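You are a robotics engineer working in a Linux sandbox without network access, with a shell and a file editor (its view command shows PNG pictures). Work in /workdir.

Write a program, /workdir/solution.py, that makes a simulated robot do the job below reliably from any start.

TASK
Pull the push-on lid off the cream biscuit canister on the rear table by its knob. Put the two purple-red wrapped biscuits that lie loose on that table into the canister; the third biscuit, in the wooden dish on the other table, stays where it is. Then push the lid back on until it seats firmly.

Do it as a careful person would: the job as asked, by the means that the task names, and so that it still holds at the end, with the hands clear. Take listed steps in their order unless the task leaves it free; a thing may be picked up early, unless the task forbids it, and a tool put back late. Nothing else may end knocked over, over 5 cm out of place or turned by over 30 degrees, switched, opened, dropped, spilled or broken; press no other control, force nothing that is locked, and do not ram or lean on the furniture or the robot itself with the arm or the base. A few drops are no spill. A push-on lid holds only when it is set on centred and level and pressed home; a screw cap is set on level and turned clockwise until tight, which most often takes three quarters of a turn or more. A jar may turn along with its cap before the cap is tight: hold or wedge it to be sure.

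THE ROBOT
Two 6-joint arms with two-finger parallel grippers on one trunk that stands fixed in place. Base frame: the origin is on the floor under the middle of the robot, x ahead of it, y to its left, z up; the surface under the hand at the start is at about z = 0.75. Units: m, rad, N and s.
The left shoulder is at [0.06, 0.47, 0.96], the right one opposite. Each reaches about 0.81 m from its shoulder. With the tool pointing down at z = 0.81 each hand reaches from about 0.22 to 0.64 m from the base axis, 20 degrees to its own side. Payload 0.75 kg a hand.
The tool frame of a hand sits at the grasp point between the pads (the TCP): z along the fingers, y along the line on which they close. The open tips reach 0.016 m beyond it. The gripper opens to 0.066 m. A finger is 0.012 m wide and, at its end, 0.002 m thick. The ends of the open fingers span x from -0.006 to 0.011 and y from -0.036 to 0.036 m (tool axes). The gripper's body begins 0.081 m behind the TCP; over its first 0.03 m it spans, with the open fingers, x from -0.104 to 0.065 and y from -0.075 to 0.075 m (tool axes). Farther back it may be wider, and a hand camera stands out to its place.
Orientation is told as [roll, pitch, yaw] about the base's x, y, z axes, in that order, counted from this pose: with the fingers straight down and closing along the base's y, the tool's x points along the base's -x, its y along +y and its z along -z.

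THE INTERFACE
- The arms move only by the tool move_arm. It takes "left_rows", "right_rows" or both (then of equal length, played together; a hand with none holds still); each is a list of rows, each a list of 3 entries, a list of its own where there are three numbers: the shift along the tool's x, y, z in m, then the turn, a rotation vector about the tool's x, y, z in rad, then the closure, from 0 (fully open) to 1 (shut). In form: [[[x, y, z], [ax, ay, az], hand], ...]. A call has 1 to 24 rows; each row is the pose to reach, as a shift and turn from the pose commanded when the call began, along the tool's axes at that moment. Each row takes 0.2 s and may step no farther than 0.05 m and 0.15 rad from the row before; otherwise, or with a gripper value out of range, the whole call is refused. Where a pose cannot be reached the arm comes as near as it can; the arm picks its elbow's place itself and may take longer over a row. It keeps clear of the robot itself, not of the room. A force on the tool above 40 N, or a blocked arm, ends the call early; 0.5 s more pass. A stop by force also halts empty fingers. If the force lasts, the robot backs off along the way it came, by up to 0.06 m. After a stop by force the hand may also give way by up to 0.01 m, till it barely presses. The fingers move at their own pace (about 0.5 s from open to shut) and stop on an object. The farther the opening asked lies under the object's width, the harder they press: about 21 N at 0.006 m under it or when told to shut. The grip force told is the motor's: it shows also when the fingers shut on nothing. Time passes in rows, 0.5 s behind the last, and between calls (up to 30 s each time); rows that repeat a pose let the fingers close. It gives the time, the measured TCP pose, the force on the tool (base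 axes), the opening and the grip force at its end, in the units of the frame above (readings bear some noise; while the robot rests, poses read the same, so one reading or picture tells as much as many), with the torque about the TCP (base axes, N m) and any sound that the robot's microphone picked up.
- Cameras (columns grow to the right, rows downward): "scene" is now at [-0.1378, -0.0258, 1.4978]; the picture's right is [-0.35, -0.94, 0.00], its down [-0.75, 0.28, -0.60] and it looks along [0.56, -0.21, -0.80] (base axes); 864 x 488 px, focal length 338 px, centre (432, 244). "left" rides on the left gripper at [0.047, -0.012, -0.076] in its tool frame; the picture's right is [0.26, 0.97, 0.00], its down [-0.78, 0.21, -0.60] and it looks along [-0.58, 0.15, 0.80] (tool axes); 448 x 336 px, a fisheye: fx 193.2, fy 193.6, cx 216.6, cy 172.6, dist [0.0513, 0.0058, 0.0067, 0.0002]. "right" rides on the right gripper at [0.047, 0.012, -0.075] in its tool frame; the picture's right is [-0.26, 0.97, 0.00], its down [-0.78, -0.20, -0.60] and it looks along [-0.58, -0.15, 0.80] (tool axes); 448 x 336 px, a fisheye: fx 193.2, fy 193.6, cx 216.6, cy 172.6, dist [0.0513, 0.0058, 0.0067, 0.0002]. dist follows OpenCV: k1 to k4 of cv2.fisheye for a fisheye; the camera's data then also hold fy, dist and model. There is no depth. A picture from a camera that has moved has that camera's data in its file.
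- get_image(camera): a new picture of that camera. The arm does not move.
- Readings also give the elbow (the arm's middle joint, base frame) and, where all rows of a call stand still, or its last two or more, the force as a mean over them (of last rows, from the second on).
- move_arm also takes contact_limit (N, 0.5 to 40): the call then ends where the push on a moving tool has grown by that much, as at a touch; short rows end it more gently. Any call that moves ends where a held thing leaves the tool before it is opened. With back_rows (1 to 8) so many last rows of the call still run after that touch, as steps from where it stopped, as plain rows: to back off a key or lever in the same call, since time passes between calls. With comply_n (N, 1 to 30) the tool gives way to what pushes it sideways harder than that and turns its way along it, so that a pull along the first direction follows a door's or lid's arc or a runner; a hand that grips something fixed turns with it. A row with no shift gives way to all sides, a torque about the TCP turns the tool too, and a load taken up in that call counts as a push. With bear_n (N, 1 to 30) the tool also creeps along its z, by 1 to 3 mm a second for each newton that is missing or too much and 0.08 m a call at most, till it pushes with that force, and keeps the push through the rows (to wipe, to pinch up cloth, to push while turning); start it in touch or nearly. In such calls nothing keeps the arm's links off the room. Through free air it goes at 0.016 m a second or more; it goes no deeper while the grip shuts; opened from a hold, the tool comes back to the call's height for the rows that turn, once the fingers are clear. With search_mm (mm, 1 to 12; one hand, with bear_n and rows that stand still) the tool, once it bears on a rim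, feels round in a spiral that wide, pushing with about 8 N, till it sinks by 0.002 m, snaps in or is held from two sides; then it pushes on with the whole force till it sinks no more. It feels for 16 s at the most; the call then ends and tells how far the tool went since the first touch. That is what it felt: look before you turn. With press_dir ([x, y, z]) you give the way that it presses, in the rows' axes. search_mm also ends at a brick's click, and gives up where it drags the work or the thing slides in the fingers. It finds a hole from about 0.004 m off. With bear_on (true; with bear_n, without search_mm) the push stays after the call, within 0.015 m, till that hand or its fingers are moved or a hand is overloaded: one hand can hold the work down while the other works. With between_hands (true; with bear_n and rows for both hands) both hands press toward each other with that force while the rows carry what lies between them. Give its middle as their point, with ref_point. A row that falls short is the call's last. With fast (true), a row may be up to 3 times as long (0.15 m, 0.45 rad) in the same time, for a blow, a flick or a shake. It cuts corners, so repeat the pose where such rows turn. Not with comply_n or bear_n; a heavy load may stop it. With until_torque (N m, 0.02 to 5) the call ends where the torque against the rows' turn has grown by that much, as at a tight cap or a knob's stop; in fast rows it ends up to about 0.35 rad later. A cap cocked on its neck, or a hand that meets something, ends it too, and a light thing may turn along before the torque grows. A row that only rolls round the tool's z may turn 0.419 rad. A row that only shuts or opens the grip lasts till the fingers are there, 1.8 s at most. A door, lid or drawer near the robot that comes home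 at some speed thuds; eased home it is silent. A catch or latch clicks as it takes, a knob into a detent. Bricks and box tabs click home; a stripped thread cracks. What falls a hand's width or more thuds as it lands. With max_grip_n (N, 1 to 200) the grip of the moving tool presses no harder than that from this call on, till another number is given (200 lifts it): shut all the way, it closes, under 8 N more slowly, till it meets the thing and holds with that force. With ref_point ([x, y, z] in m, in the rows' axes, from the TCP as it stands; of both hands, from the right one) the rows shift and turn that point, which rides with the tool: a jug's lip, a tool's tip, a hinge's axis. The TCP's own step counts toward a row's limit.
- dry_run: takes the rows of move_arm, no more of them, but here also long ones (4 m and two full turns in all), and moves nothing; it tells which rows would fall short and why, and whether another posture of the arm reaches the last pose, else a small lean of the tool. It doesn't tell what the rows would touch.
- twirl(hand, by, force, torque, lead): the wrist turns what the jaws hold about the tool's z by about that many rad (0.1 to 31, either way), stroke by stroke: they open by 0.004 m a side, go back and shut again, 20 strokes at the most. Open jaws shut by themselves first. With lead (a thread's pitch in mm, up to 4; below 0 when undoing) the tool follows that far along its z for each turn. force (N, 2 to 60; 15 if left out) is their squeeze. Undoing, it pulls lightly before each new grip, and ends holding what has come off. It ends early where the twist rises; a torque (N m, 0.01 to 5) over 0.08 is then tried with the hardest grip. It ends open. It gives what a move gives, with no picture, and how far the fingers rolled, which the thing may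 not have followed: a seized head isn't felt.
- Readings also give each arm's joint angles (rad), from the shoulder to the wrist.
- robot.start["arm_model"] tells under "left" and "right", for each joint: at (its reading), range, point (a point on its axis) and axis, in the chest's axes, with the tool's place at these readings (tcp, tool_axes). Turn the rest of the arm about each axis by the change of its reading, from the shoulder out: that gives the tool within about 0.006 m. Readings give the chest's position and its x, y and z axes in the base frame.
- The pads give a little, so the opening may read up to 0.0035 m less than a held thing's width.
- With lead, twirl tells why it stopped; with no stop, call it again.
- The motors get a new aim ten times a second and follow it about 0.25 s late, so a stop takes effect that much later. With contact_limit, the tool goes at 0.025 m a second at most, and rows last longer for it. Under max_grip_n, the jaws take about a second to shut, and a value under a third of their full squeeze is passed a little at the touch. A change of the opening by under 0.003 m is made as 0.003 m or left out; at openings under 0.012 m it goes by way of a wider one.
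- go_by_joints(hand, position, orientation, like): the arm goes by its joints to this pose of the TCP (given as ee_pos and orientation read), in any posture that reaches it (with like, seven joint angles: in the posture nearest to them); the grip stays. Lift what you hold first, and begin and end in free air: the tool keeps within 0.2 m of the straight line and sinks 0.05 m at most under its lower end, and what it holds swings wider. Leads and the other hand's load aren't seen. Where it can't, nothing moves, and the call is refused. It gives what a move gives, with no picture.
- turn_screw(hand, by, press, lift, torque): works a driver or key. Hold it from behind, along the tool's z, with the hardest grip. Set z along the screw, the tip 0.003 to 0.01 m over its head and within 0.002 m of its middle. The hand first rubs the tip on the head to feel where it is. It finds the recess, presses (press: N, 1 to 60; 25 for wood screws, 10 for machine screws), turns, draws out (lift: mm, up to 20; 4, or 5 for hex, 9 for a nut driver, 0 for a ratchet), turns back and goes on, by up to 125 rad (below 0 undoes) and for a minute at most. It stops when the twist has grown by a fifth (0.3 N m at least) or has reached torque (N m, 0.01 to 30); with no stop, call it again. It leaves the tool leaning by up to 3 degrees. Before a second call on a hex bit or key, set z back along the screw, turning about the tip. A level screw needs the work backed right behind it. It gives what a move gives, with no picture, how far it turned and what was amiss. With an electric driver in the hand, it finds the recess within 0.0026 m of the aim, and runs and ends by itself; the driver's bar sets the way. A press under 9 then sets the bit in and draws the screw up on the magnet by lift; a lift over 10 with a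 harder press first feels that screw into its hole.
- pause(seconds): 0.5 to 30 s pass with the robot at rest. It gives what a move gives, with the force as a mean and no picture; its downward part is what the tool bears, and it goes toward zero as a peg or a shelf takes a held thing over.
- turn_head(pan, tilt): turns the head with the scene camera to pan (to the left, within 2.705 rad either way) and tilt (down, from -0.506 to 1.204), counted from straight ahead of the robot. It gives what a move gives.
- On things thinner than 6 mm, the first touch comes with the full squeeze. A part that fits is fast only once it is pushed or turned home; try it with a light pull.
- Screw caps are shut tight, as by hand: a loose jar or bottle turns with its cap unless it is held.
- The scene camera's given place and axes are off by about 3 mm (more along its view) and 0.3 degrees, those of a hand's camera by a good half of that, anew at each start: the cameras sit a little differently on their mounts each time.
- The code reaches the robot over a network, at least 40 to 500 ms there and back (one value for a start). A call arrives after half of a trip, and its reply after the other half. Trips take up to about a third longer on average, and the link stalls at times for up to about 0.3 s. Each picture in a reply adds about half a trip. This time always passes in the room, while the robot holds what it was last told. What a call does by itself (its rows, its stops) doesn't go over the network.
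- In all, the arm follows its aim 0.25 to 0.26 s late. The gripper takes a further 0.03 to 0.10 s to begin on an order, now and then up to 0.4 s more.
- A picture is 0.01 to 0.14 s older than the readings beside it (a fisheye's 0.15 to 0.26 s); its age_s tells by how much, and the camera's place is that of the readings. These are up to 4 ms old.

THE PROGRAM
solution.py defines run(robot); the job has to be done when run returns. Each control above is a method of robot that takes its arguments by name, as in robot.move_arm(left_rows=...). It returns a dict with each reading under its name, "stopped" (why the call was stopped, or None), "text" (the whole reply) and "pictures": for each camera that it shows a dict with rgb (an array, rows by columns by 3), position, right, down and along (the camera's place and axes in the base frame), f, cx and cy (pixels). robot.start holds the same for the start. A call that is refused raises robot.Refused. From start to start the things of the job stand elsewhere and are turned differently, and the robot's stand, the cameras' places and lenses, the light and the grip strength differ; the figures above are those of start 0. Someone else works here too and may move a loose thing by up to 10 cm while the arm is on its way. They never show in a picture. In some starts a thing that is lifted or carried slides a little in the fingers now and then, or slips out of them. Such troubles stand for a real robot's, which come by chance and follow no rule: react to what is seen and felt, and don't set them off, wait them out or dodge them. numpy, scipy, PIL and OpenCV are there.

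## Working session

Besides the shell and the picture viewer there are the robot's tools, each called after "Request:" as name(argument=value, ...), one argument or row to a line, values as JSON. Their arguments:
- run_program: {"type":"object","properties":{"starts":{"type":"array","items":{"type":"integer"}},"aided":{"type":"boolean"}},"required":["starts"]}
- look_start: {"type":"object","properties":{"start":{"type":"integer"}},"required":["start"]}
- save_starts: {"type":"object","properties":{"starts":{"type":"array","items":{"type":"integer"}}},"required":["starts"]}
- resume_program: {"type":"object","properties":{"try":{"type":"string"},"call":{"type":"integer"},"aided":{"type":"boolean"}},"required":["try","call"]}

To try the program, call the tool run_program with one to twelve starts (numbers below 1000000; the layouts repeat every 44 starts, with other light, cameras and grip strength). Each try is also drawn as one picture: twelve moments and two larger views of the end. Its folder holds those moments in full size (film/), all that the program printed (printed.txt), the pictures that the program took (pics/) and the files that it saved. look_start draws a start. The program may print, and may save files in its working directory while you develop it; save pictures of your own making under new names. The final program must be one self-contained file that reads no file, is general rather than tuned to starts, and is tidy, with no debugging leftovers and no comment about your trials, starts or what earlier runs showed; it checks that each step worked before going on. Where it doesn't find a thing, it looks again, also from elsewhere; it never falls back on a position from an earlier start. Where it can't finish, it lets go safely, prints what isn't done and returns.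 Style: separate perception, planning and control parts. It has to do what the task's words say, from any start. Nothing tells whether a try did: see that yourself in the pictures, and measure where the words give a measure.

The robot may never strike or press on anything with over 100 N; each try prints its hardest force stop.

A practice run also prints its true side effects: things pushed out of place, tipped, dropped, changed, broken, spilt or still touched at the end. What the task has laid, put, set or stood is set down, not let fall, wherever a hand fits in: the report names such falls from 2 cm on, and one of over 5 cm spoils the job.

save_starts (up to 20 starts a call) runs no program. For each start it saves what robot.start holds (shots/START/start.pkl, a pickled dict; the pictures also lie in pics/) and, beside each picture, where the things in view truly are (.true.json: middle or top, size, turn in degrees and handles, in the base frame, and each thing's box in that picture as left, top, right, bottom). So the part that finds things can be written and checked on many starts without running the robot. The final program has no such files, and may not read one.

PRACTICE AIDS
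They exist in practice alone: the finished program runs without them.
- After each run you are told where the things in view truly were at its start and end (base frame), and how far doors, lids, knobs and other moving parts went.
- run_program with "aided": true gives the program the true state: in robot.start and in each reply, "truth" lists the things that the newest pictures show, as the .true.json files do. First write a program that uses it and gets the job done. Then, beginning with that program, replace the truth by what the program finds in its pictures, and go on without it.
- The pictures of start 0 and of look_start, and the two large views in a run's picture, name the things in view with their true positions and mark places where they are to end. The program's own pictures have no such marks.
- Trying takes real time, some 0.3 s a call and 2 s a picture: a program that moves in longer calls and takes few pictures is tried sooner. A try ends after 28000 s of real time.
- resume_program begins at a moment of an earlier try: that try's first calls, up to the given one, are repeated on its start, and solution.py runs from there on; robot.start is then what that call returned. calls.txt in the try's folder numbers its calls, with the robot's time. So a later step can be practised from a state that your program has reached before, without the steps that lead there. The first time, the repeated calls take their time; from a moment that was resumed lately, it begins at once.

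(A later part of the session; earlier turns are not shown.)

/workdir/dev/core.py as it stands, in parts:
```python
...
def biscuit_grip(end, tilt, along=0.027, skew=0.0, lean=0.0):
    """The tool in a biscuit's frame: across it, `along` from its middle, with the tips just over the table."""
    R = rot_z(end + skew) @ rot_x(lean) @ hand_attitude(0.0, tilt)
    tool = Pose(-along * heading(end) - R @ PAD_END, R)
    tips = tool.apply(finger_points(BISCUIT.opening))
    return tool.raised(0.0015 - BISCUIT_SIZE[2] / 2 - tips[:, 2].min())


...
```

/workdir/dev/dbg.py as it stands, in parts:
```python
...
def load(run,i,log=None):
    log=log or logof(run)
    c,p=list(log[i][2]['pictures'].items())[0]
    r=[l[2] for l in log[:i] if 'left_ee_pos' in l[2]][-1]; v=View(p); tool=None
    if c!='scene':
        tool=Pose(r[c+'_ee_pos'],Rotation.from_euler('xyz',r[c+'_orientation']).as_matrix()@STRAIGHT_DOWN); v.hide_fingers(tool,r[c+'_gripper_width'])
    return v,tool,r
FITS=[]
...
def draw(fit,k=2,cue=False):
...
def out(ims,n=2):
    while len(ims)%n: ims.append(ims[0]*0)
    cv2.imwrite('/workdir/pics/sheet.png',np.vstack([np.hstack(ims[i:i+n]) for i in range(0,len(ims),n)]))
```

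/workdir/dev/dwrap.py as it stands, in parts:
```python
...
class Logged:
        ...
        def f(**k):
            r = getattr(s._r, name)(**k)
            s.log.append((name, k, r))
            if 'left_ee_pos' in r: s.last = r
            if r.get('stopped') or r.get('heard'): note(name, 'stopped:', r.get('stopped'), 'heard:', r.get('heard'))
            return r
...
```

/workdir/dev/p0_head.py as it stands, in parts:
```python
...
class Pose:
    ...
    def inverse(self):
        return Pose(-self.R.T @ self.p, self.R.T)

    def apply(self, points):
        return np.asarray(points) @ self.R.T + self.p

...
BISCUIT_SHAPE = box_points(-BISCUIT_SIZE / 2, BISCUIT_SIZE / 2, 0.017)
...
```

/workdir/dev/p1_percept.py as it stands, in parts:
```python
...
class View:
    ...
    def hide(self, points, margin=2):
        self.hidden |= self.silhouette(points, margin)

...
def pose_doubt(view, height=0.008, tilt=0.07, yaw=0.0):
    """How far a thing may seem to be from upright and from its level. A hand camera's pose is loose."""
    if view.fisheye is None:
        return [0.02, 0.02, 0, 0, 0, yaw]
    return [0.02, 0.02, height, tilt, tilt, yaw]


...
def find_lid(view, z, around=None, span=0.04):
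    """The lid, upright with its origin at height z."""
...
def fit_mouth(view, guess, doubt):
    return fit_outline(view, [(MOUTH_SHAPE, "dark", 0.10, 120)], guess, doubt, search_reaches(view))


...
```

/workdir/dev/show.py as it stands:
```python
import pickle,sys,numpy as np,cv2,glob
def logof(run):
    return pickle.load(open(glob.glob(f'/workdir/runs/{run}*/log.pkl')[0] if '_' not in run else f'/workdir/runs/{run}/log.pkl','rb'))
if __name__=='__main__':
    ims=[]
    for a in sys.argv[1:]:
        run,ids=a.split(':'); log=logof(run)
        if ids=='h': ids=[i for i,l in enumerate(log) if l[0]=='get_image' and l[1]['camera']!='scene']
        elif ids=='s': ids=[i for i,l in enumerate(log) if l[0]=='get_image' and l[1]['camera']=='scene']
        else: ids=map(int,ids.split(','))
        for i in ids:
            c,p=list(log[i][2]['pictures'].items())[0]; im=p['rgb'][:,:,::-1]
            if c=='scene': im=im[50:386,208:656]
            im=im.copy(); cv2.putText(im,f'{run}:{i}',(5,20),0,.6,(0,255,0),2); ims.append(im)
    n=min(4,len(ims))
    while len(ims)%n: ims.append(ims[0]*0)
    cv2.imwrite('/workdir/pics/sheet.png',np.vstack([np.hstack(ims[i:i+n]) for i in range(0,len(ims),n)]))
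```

```bash
cd /workdir/dev && cat > notes.sh <<'E'
#!/bin/bash
# notes.sh RUN [pattern]
for d in /workdir/runs/$1*; do echo "== $d"; grep -E "${2:-.}" $d/notes.txt | sed 's/, /,/g; s/0\.\([0-9]\)/.\1/g' | cut -c1-${W:-170}; done
E
chmod +x notes.sh; ./notes.sh 018_start0 | grep -v " S " | sed -n '8,70p'
```

```text
 21 > put_down bis[.333,.039,.817]t0 lid[.332,.04,.931]t0 wra[.313,-.195,.758]t0 wra[.356,.191,.758]t0
 31 lower True sunk [-2.3  1.3 24.1] bis[.333,.039,.817]t0 lid[.594,-.399,.772]t0 wra[.313,-.195,.758]t0 wra[.356,.191,.758]t0
 33 > survey bis[.333,.039,.817]t0 lid[.594,-.399,.772]t0 wra[.313,-.195,.758]t0 wra[.356,.191,.758]t0
 35 > pick_biscuit bis[.333,.039,.817]t0 lid[.594,-.399,.772]t0 wra[.313,-.195,.758]t0 wra[.356,.191,.758]t0
 41 find_biscuits H [.3616 .1858 .7522] tilt[-5.4  .1] yaw0 sup1.00 seen1.00
 43 find_biscuits H [.3567 .1851 .7527] tilt[-7.4 -.2] yaw0 sup.99 seen1.00
 48 grip .0338 bis[.333,.039,.817]t0 lid[.594,-.399,.772]t0 wra[.313,-.195,.758]t0 wra[.356,.19,.758]t0
 49 > insert bis[.333,.039,.817]t0 lid[.594,-.399,.772]t0 wra[.313,-.195,.758]t0 wra[.354,.191,.784]t1
 53 find_mouth H [.3283 .019  .8991] tilt[-1.3  1.1] yaw0 sup1.00 seen.63
 60 lower False sunk [-.4  1.6 89.8] bis[.333,.039,.817]t0 lid[.594,-.399,.772]t0 wra[.313,-.195,.758]t0 wra[.339,.031,.883]t53
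 61 refit [.3266 .0223 .8925] tilt[-1.6  .8] yaw0 sup1.00 seen.35 [ .8  1.1 -4.1]
 64 lower False sunk [-1.2  .8 33.8] bis[.333,.039,.817]t0 lid[.594,-.399,.772]t0 wra[.313,-.195,.758]t0 wra[.342,.034,.845]t53
 68 > survey bis[.333,.039,.817]t0 lid[.594,-.399,.772]t0 wra[.313,-.195,.758]t0 wra[.333,.039,.771]t14
 71 > pick_biscuit bis[.333,.039,.817]t0 wra[.313,-.195,.758]t0 wra[.333,.039,.771]t14
 77 find_biscuits H [ .3136 -.1881  .766 ] tilt[ 1.6 -.2] yaw132 sup1.00 seen1.00
 79 find_biscuits H [ .314  -.19    .7658] tilt[ .8 -1.1] yaw131 sup1.00 seen1.00
 82 grip .0335 bis[.333,.039,.817]t0 lid[.594,-.399,.772]t0 wra[.314,-.195,.758]t0 wra[.333,.039,.771]t14
 83 > put_down bis[.333,.039,.817]t0 lid[.594,-.399,.772]t0 wra[.314,-.194,.786]t0 wra[.333,.039,.771]t14
 94 lower True sunk [-.9 -.5 26.2] bis[.333,.039,.817]t0 lid[.594,-.399,.772]t0 wra[.381,-.426,.758]t0 wra[.333,.039,.771]t14
 96 > survey bis[.333,.039,.817]t0 lid[.594,-.399,.772]t0 wra[.381,-.426,.758]t0 wra[.333,.039,.771]t14
 98 > pick_biscuit bis[.333,.039,.817]t0 lid[.594,-.399,.772]t0 wra[.381,-.426,.758]t0 wra[.333,.039,.771]t14
103 find_biscuits H [ .3896 -.4345  .761 ] tilt[-1.3  3.2] yaw91 sup1.00 seen1.00
105 find_biscuits H [ .3871 -.4341  .7602] tilt[-1.5  4.7] yaw91 sup.99 seen1.00
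109 grip .0338 bis[.333,.039,.817]t0 lid[.594,-.399,.772]t0 wra[.382,-.426,.758]t0 wra[.333,.039,.771]t14
110 > insert bis[.333,.039,.817]t0 lid[.594,-.399,.772]t0 wra[.38,-.426,.784]t1 wra[.333,.039,.771]t14
111 move_arm stopped: stopped in row 4 (right hand): the held thing left the tool; the commanded pose is now the measured one heard: None
111 SETBACK the right arm was stopped (stopped in row 4 (right hand): the held thing left the tool; the commanded pose is now the measured one)
112 > survey bis[.333,.039,.817]t0 lid[.594,-.399,.772]t0 wra[.379,-.438,.758]t0 wra[.333,.039,.771]t14
116 > pick_biscuit bis[.333,.039,.817]t0 lid[.594,-.399,.772]t0 wra[.379,-.438,.758]t0 wra[.333,.039,.771]t14
121 find_biscuits H [ .3877 -.446   .7604] tilt[-2.2  3. ] yaw92 sup1.00 seen1.00
123 find_biscuits H [ .3852 -.4454  .7592] tilt[-2.1  4.5] yaw92 sup.99 seen1.00
127 grip .0338 bis[.333,.039,.817]t0 lid[.594,-.399,.772]t0 wra[.38,-.438,.758]t0 wra[.333,.039,.771]t14
128 > insert bis[.333,.039,.817]t0 lid[.594,-.399,.772]t0 wra[.38,-.438,.784]t0 wra[.333,.039,.771]t14
129 move_arm stopped: stopped in row 4 (right hand): the held thing left the tool; the commanded pose is now the measured one heard: None
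129 SETBACK the right arm was stopped (stopped in row 4 (right hand): the held thing left the tool; the commanded pose is now the measured one)
130 > survey bis[.333,.039,.817]t0 lid[.594,-.399,.772]t0 wra[.382,-.454,.758]t0 wra[.333,.039,.771]t14
134 > pick_biscuit bis[.333,.039,.817]t0 lid[.594,-.399,.772]t0 wra[.382,-.454,.758]t0 wra[.333,.039,.771]t14
139 find_biscuits H [ .3909 -.4608  .7601] tilt[-1.4  3.1] yaw94 sup1.00 seen1.00
141 find_biscuits H [ .3882 -.4603  .7588] tilt[-1.4  4.4] yaw94 sup.99 seen1.00
144 grip .0338 bis[.333,.039,.817]t0 lid[.594,-.399,.772]t0 wra[.384,-.453,.758]t0 wra[.333,.039,.771]t14
145 > insert bis[.333,.039,.817]t0 lid[.594,-.399,.772]t0 wra[.382,-.454,.785]t0 wra[.333,.039,.771]t14
150 find_mouth H [.3333 .0465 .9015] tilt[ 0.  -1.7] yaw0 sup1.00 seen.73
157 lower False sunk [-.4 -.5 93.4] bis[.333,.039,.817]t0 wra[.334,.047,.877]t58 wra[.333,.039,.771]t14
158 refit [.3318 .0444 .8962] tilt[ .2 -2.1] yaw0 sup1.00 seen.51 [-1.5  1.2 -2.6]
161 lower False sunk [-1.4  .8 37.5] bis[.333,.039,.817]t0 wra[.333,.047,.84]t58 wra[.333,.039,.771]t14
165 > survey bis[.333,.039,.817]t0 wra[.333,.039,.796]t20 wra[.333,.039,.771]t13
168 closing right 23.0
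171 find_mouth H [.3271 .0412 .8955] tilt[ 1.2 -2. ] yaw0 sup.99 seen.93
173 find_mouth H [.328  .0396 .8942] tilt[ 1.1 -2. ] yaw0 sup.99 seen.99
175 find_mouth H [.3285 .0384 .8935] tilt[ 1.  -2.1] yaw0 sup1.00 seen.84
```

View /workdir/runs/018_start0/film.png

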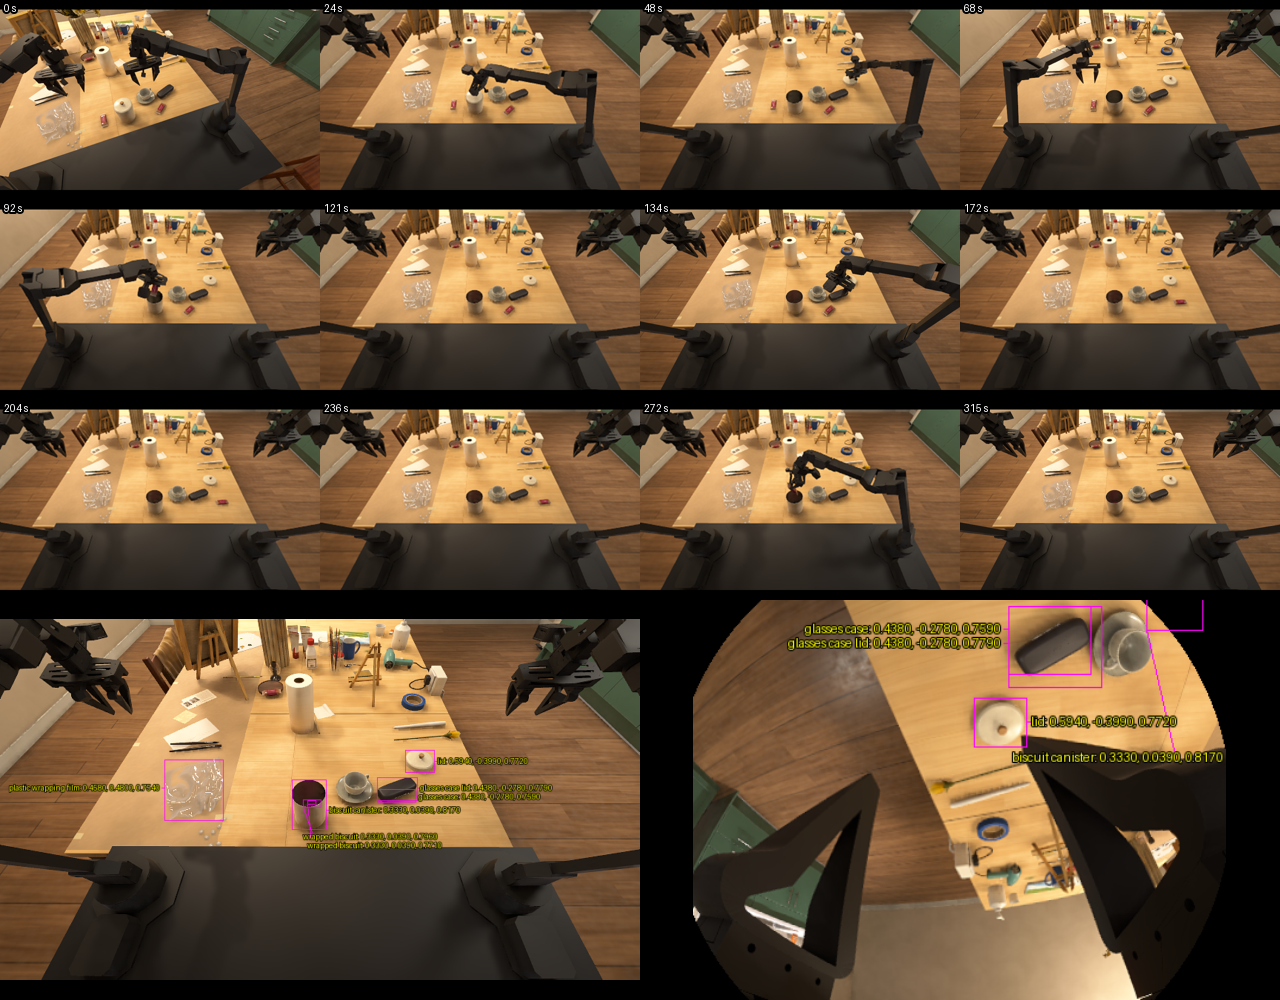

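```bash
cd /workdir/dev && for s in 1 2 3; do ./notes.sh 018_start$s "SETBACK|grip|H |refit|lower|> insert|> put_d|closing" | sed 's/bis\[[^]]*\]t0//; s/SETBACK the .*/SETBACK slip/'; done
```

```text
== /workdir/runs/018_start1
 12 find_lid H [.3613 .0226 .8796] tilt[.5 1.1] yaw-0 sup.95 seen.89
 14 find_lid H [.3612 .0243 .8807] tilt[.4 .9] yaw-0 sup.84 seen.85
 17 grip .0195  lid[.358,.026,.892]t0 wra[.273,-.167,.758]t0 wra[.467,.143,.758]t0
 19 > put_down  lid[.359,.028,.935]t1 wra[.273,-.167,.758]t0 wra[.467,.143,.758]t0
 30 lower True sunk [-1.6  .4 27. ]  lid[.375,-.426,.772]t0 wra[.273,-.167,.758]t0 wra[.467,.143,.758]t0
 39 find_biscuits H [ .2722 -.1685  .7536] tilt[-.9 -3.3] yaw89 sup1.00 seen1.00
 41 find_biscuits H [ .2718 -.1697  .755 ] tilt[-.1 -5.6] yaw88 sup.90 seen1.00
 47 grip .0337  lid[.375,-.427,.772]t0 wra[.271,-.167,.758]t0 wra[.467,.143,.758]t0
 48 > insert  lid[.375,-.427,.772]t0 wra[.267,-.165,.778]t1 wra[.467,.143,.758]t0
 52 find_mouth H [.3605 .0286 .8844] tilt[-.8 -.1] yaw-0 sup.95 seen.69
 61 lower False sunk [-1.1  1.6 88.7]  lid[.375,-.427,.772]t0 wra[.366,.026,.88]t54 wra[.467,.143,.758]t0
 62 refit [.3584 .0249 .882 ] tilt[-1.1  .1] yaw0 sup1.00 seen.42 [-.5 -3.5 -1.4]
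 65 lower False sunk [-.9  1.  32.7]  lid[.375,-.427,.772]t0 wra[.365,.023,.845]t54 wra[.467,.143,.758]t0
 79 find_biscuits H [.4709 .1481 .7584] tilt[-1.9 -.3] yaw35 sup1.00 seen1.00
 82 find_biscuits H [.47   .1455 .7569] tilt[-1.2 -1.5] yaw35 sup.91 seen1.00
 87 grip .0337  lid[.375,-.427,.772]t0 wra[.358,.025,.77]t13 wra[.467,.143,.758]t0
 88 > put_down  lid[.375,-.427,.772]t0 wra[.358,.025,.77]t13 wra[.466,.142,.785]t0
 89 SETBACK slip
101 find_biscuits H [.4715 .1383 .7559] tilt[ .2 -.5] yaw1 sup.91 seen1.00
103 find_biscuits H [.4706 .1354 .756 ] tilt[-.4 -.9] yaw1 sup1.00 seen1.00
109 grip .0337  lid[.375,-.427,.772]t0 wra[.358,.025,.77]t13 wra[.472,.138,.758]t0
110 > put_down  lid[.375,-.427,.772]t0 wra[.358,.025,.77]t13 wra[.47,.139,.78]t1
121 lower True sunk [-1.6  1.7 24.5]  lid[.375,-.427,.772]t0 wra[.358,.025,.77]t13 wra[.321,.165,.758]t0
131 find_biscuits H [.3158 .1618 .7539] tilt[-.3 -3.5] yaw88 sup1.00 seen1.00
133 find_biscuits H [.3161 .1595 .7551] tilt[ .2 -5.1] yaw88 sup.97 seen1.00
136 grip .0337  lid[.375,-.427,.772]t0 wra[.358,.025,.77]t13 wra[.321,.165,.758]t0
137 > insert  lid[.375,-.427,.772]t0 wra[.358,.025,.77]t13 wra[.321,.163,.79]t0
141 find_mouth H [.3606 .0281 .8847] tilt[-.6 -.5] yaw-0 sup.96 seen.70
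148 lower False sunk [-.2 -1.2 88.9]  lid[.375,-.427,.772]t0 wra[.358,.025,.77]t13 wra[.367,.027,.881]t54
149 refit [.3584 .0248 .8819] tilt[-1.1 -.3] yaw0 sup.98 seen.43 [-.8 -2.2 -2.1]
152 lower False sunk [-.9 -2.3 34.3]  lid[.375,-.427,.772]t0 wra[.358,.025,.77]t13 wra[.368,.026,.843]t54
160 closing right 23.0
164 find_mouth H [.3598 .0206 .8843] tilt[.6 1. ] yaw-0 sup.97 seen.87
167 find_mouth H [.3602 .0218 .8835] tilt[.5 .8] yaw-0 sup.99 seen.97
169 find_mouth H [.36   .0223 .8835] tilt[.5 1. ] yaw-0 sup1.00 seen.84
== /workdir/runs/018_start2
 12 find_lid H [ .4425 -.0252  .875 ] tilt[-2.3 -4.4] yaw-0 sup.84 seen1.00
 14 find_lid H [ .441  -.0289  .8772] tilt[-2.2 -4.2] yaw-0 sup.84 seen.88
 18 grip .0197  lid[.432,-.034,.893]t0 wra[.375,-.182,.758]t0 wra[.359,.114,.758]t0
 20 > put_down  lid[.431,-.034,.929]t0 wra[.375,-.182,.758]t0 wra[.359,.114,.758]t0
 31 lower True sunk [-.6  2.5 28.2]  lid[.559,.231,.774]t2 wra[.375,-.182,.758]t0 wra[.359,.114,.758]t0
 40 find_biscuits H [.3746 .1185 .7658] tilt[ .9 -3.6] yaw165 sup1.00 seen1.00
 42 find_biscuits H [.3727 .1142 .7639] tilt[ 1.7 -3.5] yaw165 sup.97 seen1.00
 48 grip .0343  lid[.56,.231,.772]t0 wra[.375,-.182,.758]t0 wra[.361,.117,.758]t0
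 49 > insert  lid[.56,.231,.772]t0 wra[.375,-.182,.758]t0 wra[.361,.118,.785]t0
 50 SETBACK slip
 60 find_biscuits H [.2925 .1113 .754 ] tilt[-3.7 -2.9] yaw19 sup1.00 seen1.00
 62 find_biscuits H [.2899 .1069 .7541] tilt[-4.5 -3.5] yaw20 sup.97 seen1.00
 65 grip .0343  lid[.56,.231,.772]t0 wra[.375,-.182,.758]t0 wra[.294,.095,.758]t0
 66 > insert  lid[.56,.231,.772]t0 wra[.375,-.182,.758]t0 wra[.29,.098,.783]t1
 70 find_mouth H [ .4417 -.0264  .8887] tilt[-3.  -3.6] yaw-0 sup.93 seen.75
 77 lower False sunk [ .3 -.7 89.7]  lid[.56,.231,.772]t0 wra[.375,-.182,.758]t0 wra[.446,-.038,.882]t68
 78 refit [ .4372 -.0321  .8847] tilt[-3.  -3.7] yaw-0 sup.83 seen.25 [ 1.8  2.  -.2]
 81 lower False sunk [ .8  .6 33.5]  lid[.56,.231,.772]t0 wra[.375,-.182,.758]t0 wra[.447,-.037,.847]t68
 93 find_biscuits H [ .3745 -.1878  .7597] tilt[.7 1.9] yaw41 sup1.00 seen1.00
 95 find_biscuits H [ .3773 -.1859  .7587] tilt[3.8 3.5] yaw41 sup1.00 seen1.00
 99 grip .0336  lid[.56,.231,.772]t0 wra[.374,-.18,.758]t0 wra[.432,-.033,.771]t14
100 > put_down  wra[.374,-.181,.784]t0 wra[.432,-.033,.771]t14
109 lower True sunk [-2.  -2.  19.3]  wra[.442,-.311,.758]t0 wra[.432,-.033,.771]t14
118 find_biscuits H [ .4407 -.3035  .7645] tilt[.4 2. ] yaw92 sup.97 seen1.00
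120 find_biscuits H [ .4421 -.3026  .7635] tilt[-.3  3.1] yaw92 sup.99 seen1.00
126 grip .0338  wra[.443,-.311,.758]t0 wra[.432,-.033,.771]t14
127 > insert  wra[.444,-.311,.787]t0 wra[.432,-.033,.771]t14
133 find_mouth H [ .4283 -.0416  .8834] tilt[-.3  .5] yaw0 sup1.00 seen.63
140 lower False sunk [-.3 -1.3 88.5]  lid[.56,.231,.772]t0 wra[.429,-.024,.877]t62 wra[.432,-.033,.771]t14
141 refit [ .4333 -.0392  .8837] tilt[-.2  .6] yaw0 sup1.00 seen.45 [ 5.6  1.2 -.4]
144 lower False sunk [-1.  -.7 33.4]  lid[.56,.231,.772]t0 wra[.436,-.023,.842]t62 wra[.432,-.033,.771]t14
151 closing left 23.0
155 find_mouth H [ .439  -.0226  .881 ] tilt[-1.  -5.3] yaw-0 sup1.00 seen1.00
158 find_mouth H [ .4387 -.0256  .8812] tilt[-1.5 -5.2] yaw-0 sup.99 seen.99
160 find_mouth H [ .4377 -.0278  .8804] tilt[-1.3 -5. ] yaw-0 sup1.00 seen.84
== /workdir/runs/018_start3
 11 find_lid H [.5473 .021  .8908] tilt[-1.6 -2.3] yaw-0 sup.93 seen.68
 14 find_lid H None
 14 SETBACK a thing is not where it was seen
 21 find_lid H [.5473 .021  .891 ] tilt[-1.6 -2.3] yaw-0 sup.93 seen.68
 23 find_lid H [.5467 .0194 .8922] tilt[-2.5 -2.9] yaw-0 sup.70 seen.76
 26 grip .0198  lid[.553,.015,.893]t0 wra[.338,-.137,.758]t0 wra[.454,.219,.758]t0
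 28 > put_down  lid[.552,.014,.926]t0 wra[.338,-.137,.758]t0 wra[.454,.219,.758]t0
 40 lower True sunk [-1.4  2.  32.6]  lid[.456,-.443,.772]t0 wra[.338,-.137,.758]t0 wra[.454,.219,.758]t0
 49 find_biscuits H [.4431 .2184 .7556] tilt[1.5 1.4] yaw26 sup.81 seen1.00
 51 find_biscuits H [.4403 .2243 .7531] tilt[-.9  .6] yaw25 sup.76 seen1.00
 54 grip .0345  lid[.457,-.443,.772]t0 wra[.338,-.137,.758]t0 wra[.455,.218,.758]t0
 55 > insert  lid[.457,-.443,.772]t0 wra[.338,-.137,.758]t0 wra[.454,.221,.785]t1
 56 SETBACK slip
 66 find_biscuits H [.4266 .208  .7552] tilt[2.6 1.4] yaw37 sup.80 seen1.00
 68 find_biscuits H [.4298 .2174 .751 ] tilt[4.2 6.2] yaw38 sup.94 seen1.00
 73 grip .0338  lid[.457,-.443,.772]t0 wra[.338,-.137,.758]t0 wra[.439,.21,.758]t0
 74 > insert  lid[.457,-.443,.772]t0 wra[.338,-.137,.758]t0 wra[.438,.212,.787]t1
 79 find_mouth H [.5426 .02   .8821] tilt[1.6 4.6] yaw-0 sup1.00 seen.61
 86 lower False sunk [ .1  .2 88.5]  lid[.457,-.443,.772]t0 wra[.338,-.137,.758]t0 wra[.567,.012,.885]t86
 87 refit [.5478 .0177 .8817] tilt[1.7 4.7] yaw-0 sup.72 seen.22 [  1.5 -12.4   .6]
 90 lower False sunk [-.3  .5 32.4]  lid[.457,-.443,.772]t0 wra[.338,-.137,.758]t0 wra[.569,-.002,.852]t86
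102 find_biscuits H [ .335  -.13    .7649] tilt[ 0.  -.5] yaw62 sup.86 seen1.00
104 find_biscuits H [ .3333 -.1318  .7662] tilt[ .4 -3.1] yaw62 sup1.00 seen1.00
107 grip .0338  lid[.457,-.443,.772]t0 wra[.337,-.137,.758]t0 wra[.552,.015,.77]t12
108 > put_down  lid[.457,-.443,.772]t0 wra[.335,-.138,.784]t0 wra[.552,.015,.77]t12
117 lower True sunk [-.6 -1.1 16.6]  lid[.457,-.443,.772]t0 wra[.471,-.189,.758]t0 wra[.552,.015,.77]t12
126 find_biscuits H [ .475  -.1965  .759 ] tilt[-.9  3.2] yaw90 sup1.00 seen1.00
128 find_biscuits H [ .4724 -.196   .7589] tilt[-1.4  5.4] yaw90 sup.99 seen1.00
131 grip .0338  lid[.457,-.443,.772]t0 wra[.47,-.188,.758]t0 wra[.552,.015,.77]t12
132 > insert  lid[.457,-.443,.772]t0 wra[.468,-.188,.786]t0 wra[.552,.015,.77]t12
137 find_mouth H [.5622 .0043 .8975] tilt[-1.7  .2] yaw0 sup1.00 seen.71
144 lower False sunk [ 1.2 -1.7 88.2]  wra[.572,.032,.895]t87 wra[.552,.015,.77]t12
145 refit [.5535 .0128 .8957] tilt[-1.7  .2] yaw0 sup.75 seen.23 [-5.2  8.   .3]
148 lower False sunk [ 3.  -2.7 32.7]  wra[.565,.041,.861]t87 wra[.552,.015,.77]t12
155 closing right 46.0
159 find_mouth H [.5441 .0185 .895 ] tilt[-1.6 -1.6] yaw-0 sup1.00 seen.54
162 find_mouth H None
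162 SETBACK a thing is not where it was seen
165 closing right 46.0
169 find_mouth H [.5444 .0188 .8948] tilt[-1.4 -1.5] yaw-0 sup1.00 seen.53
171 find_mouth H None
171 SETBACK a thing is not where it was seen
174 closing right 46.0
177 find_mouth H [.5444 .0183 .8951] tilt[-1.4 -1.6] yaw-0 sup1.00 seen.54
179 find_mouth H [.5428 .0168 .8933] tilt[-1.3 -2. ] yaw-0 sup1.00 seen.72
181 find_mouth H [.5421 .0154 .8926] tilt[-1. -2.] yaw-0 sup1.00 seen.95
```

```bash
cd /workdir/dev && python - <<'E'
from dbg import *
ims=[]
log=logof('018_start3')
v,t,r=load('',14,log); find_lid(v,.891,[.547,.02,.891]); ims.append(draw(max(FITS,key=lambda f:f[2].support),2))
v,t,r=load('',162,log); FITS.clear(); fit_mouth(v,Pose([.543,.017,.893]),pose_doubt(v)); ims.append(draw(FITS[0],2))
for i,p in ((87,[.5463,.030,.881]),(145,[.5587,.005,.8954])):
    v,t,r=load('',i,log); FITS.clear(); v.hide(t.apply(biscuit_grip(0,.65).inverse().apply(BISCUIT_SHAPE)),6); fit_mouth(v,Pose(p),[0.01, 0.01, 0.003, 0.02, 0.02, 0]); ims.append(draw(FITS[0],2))
out(ims,2)
E
```

```text
(no output)
```

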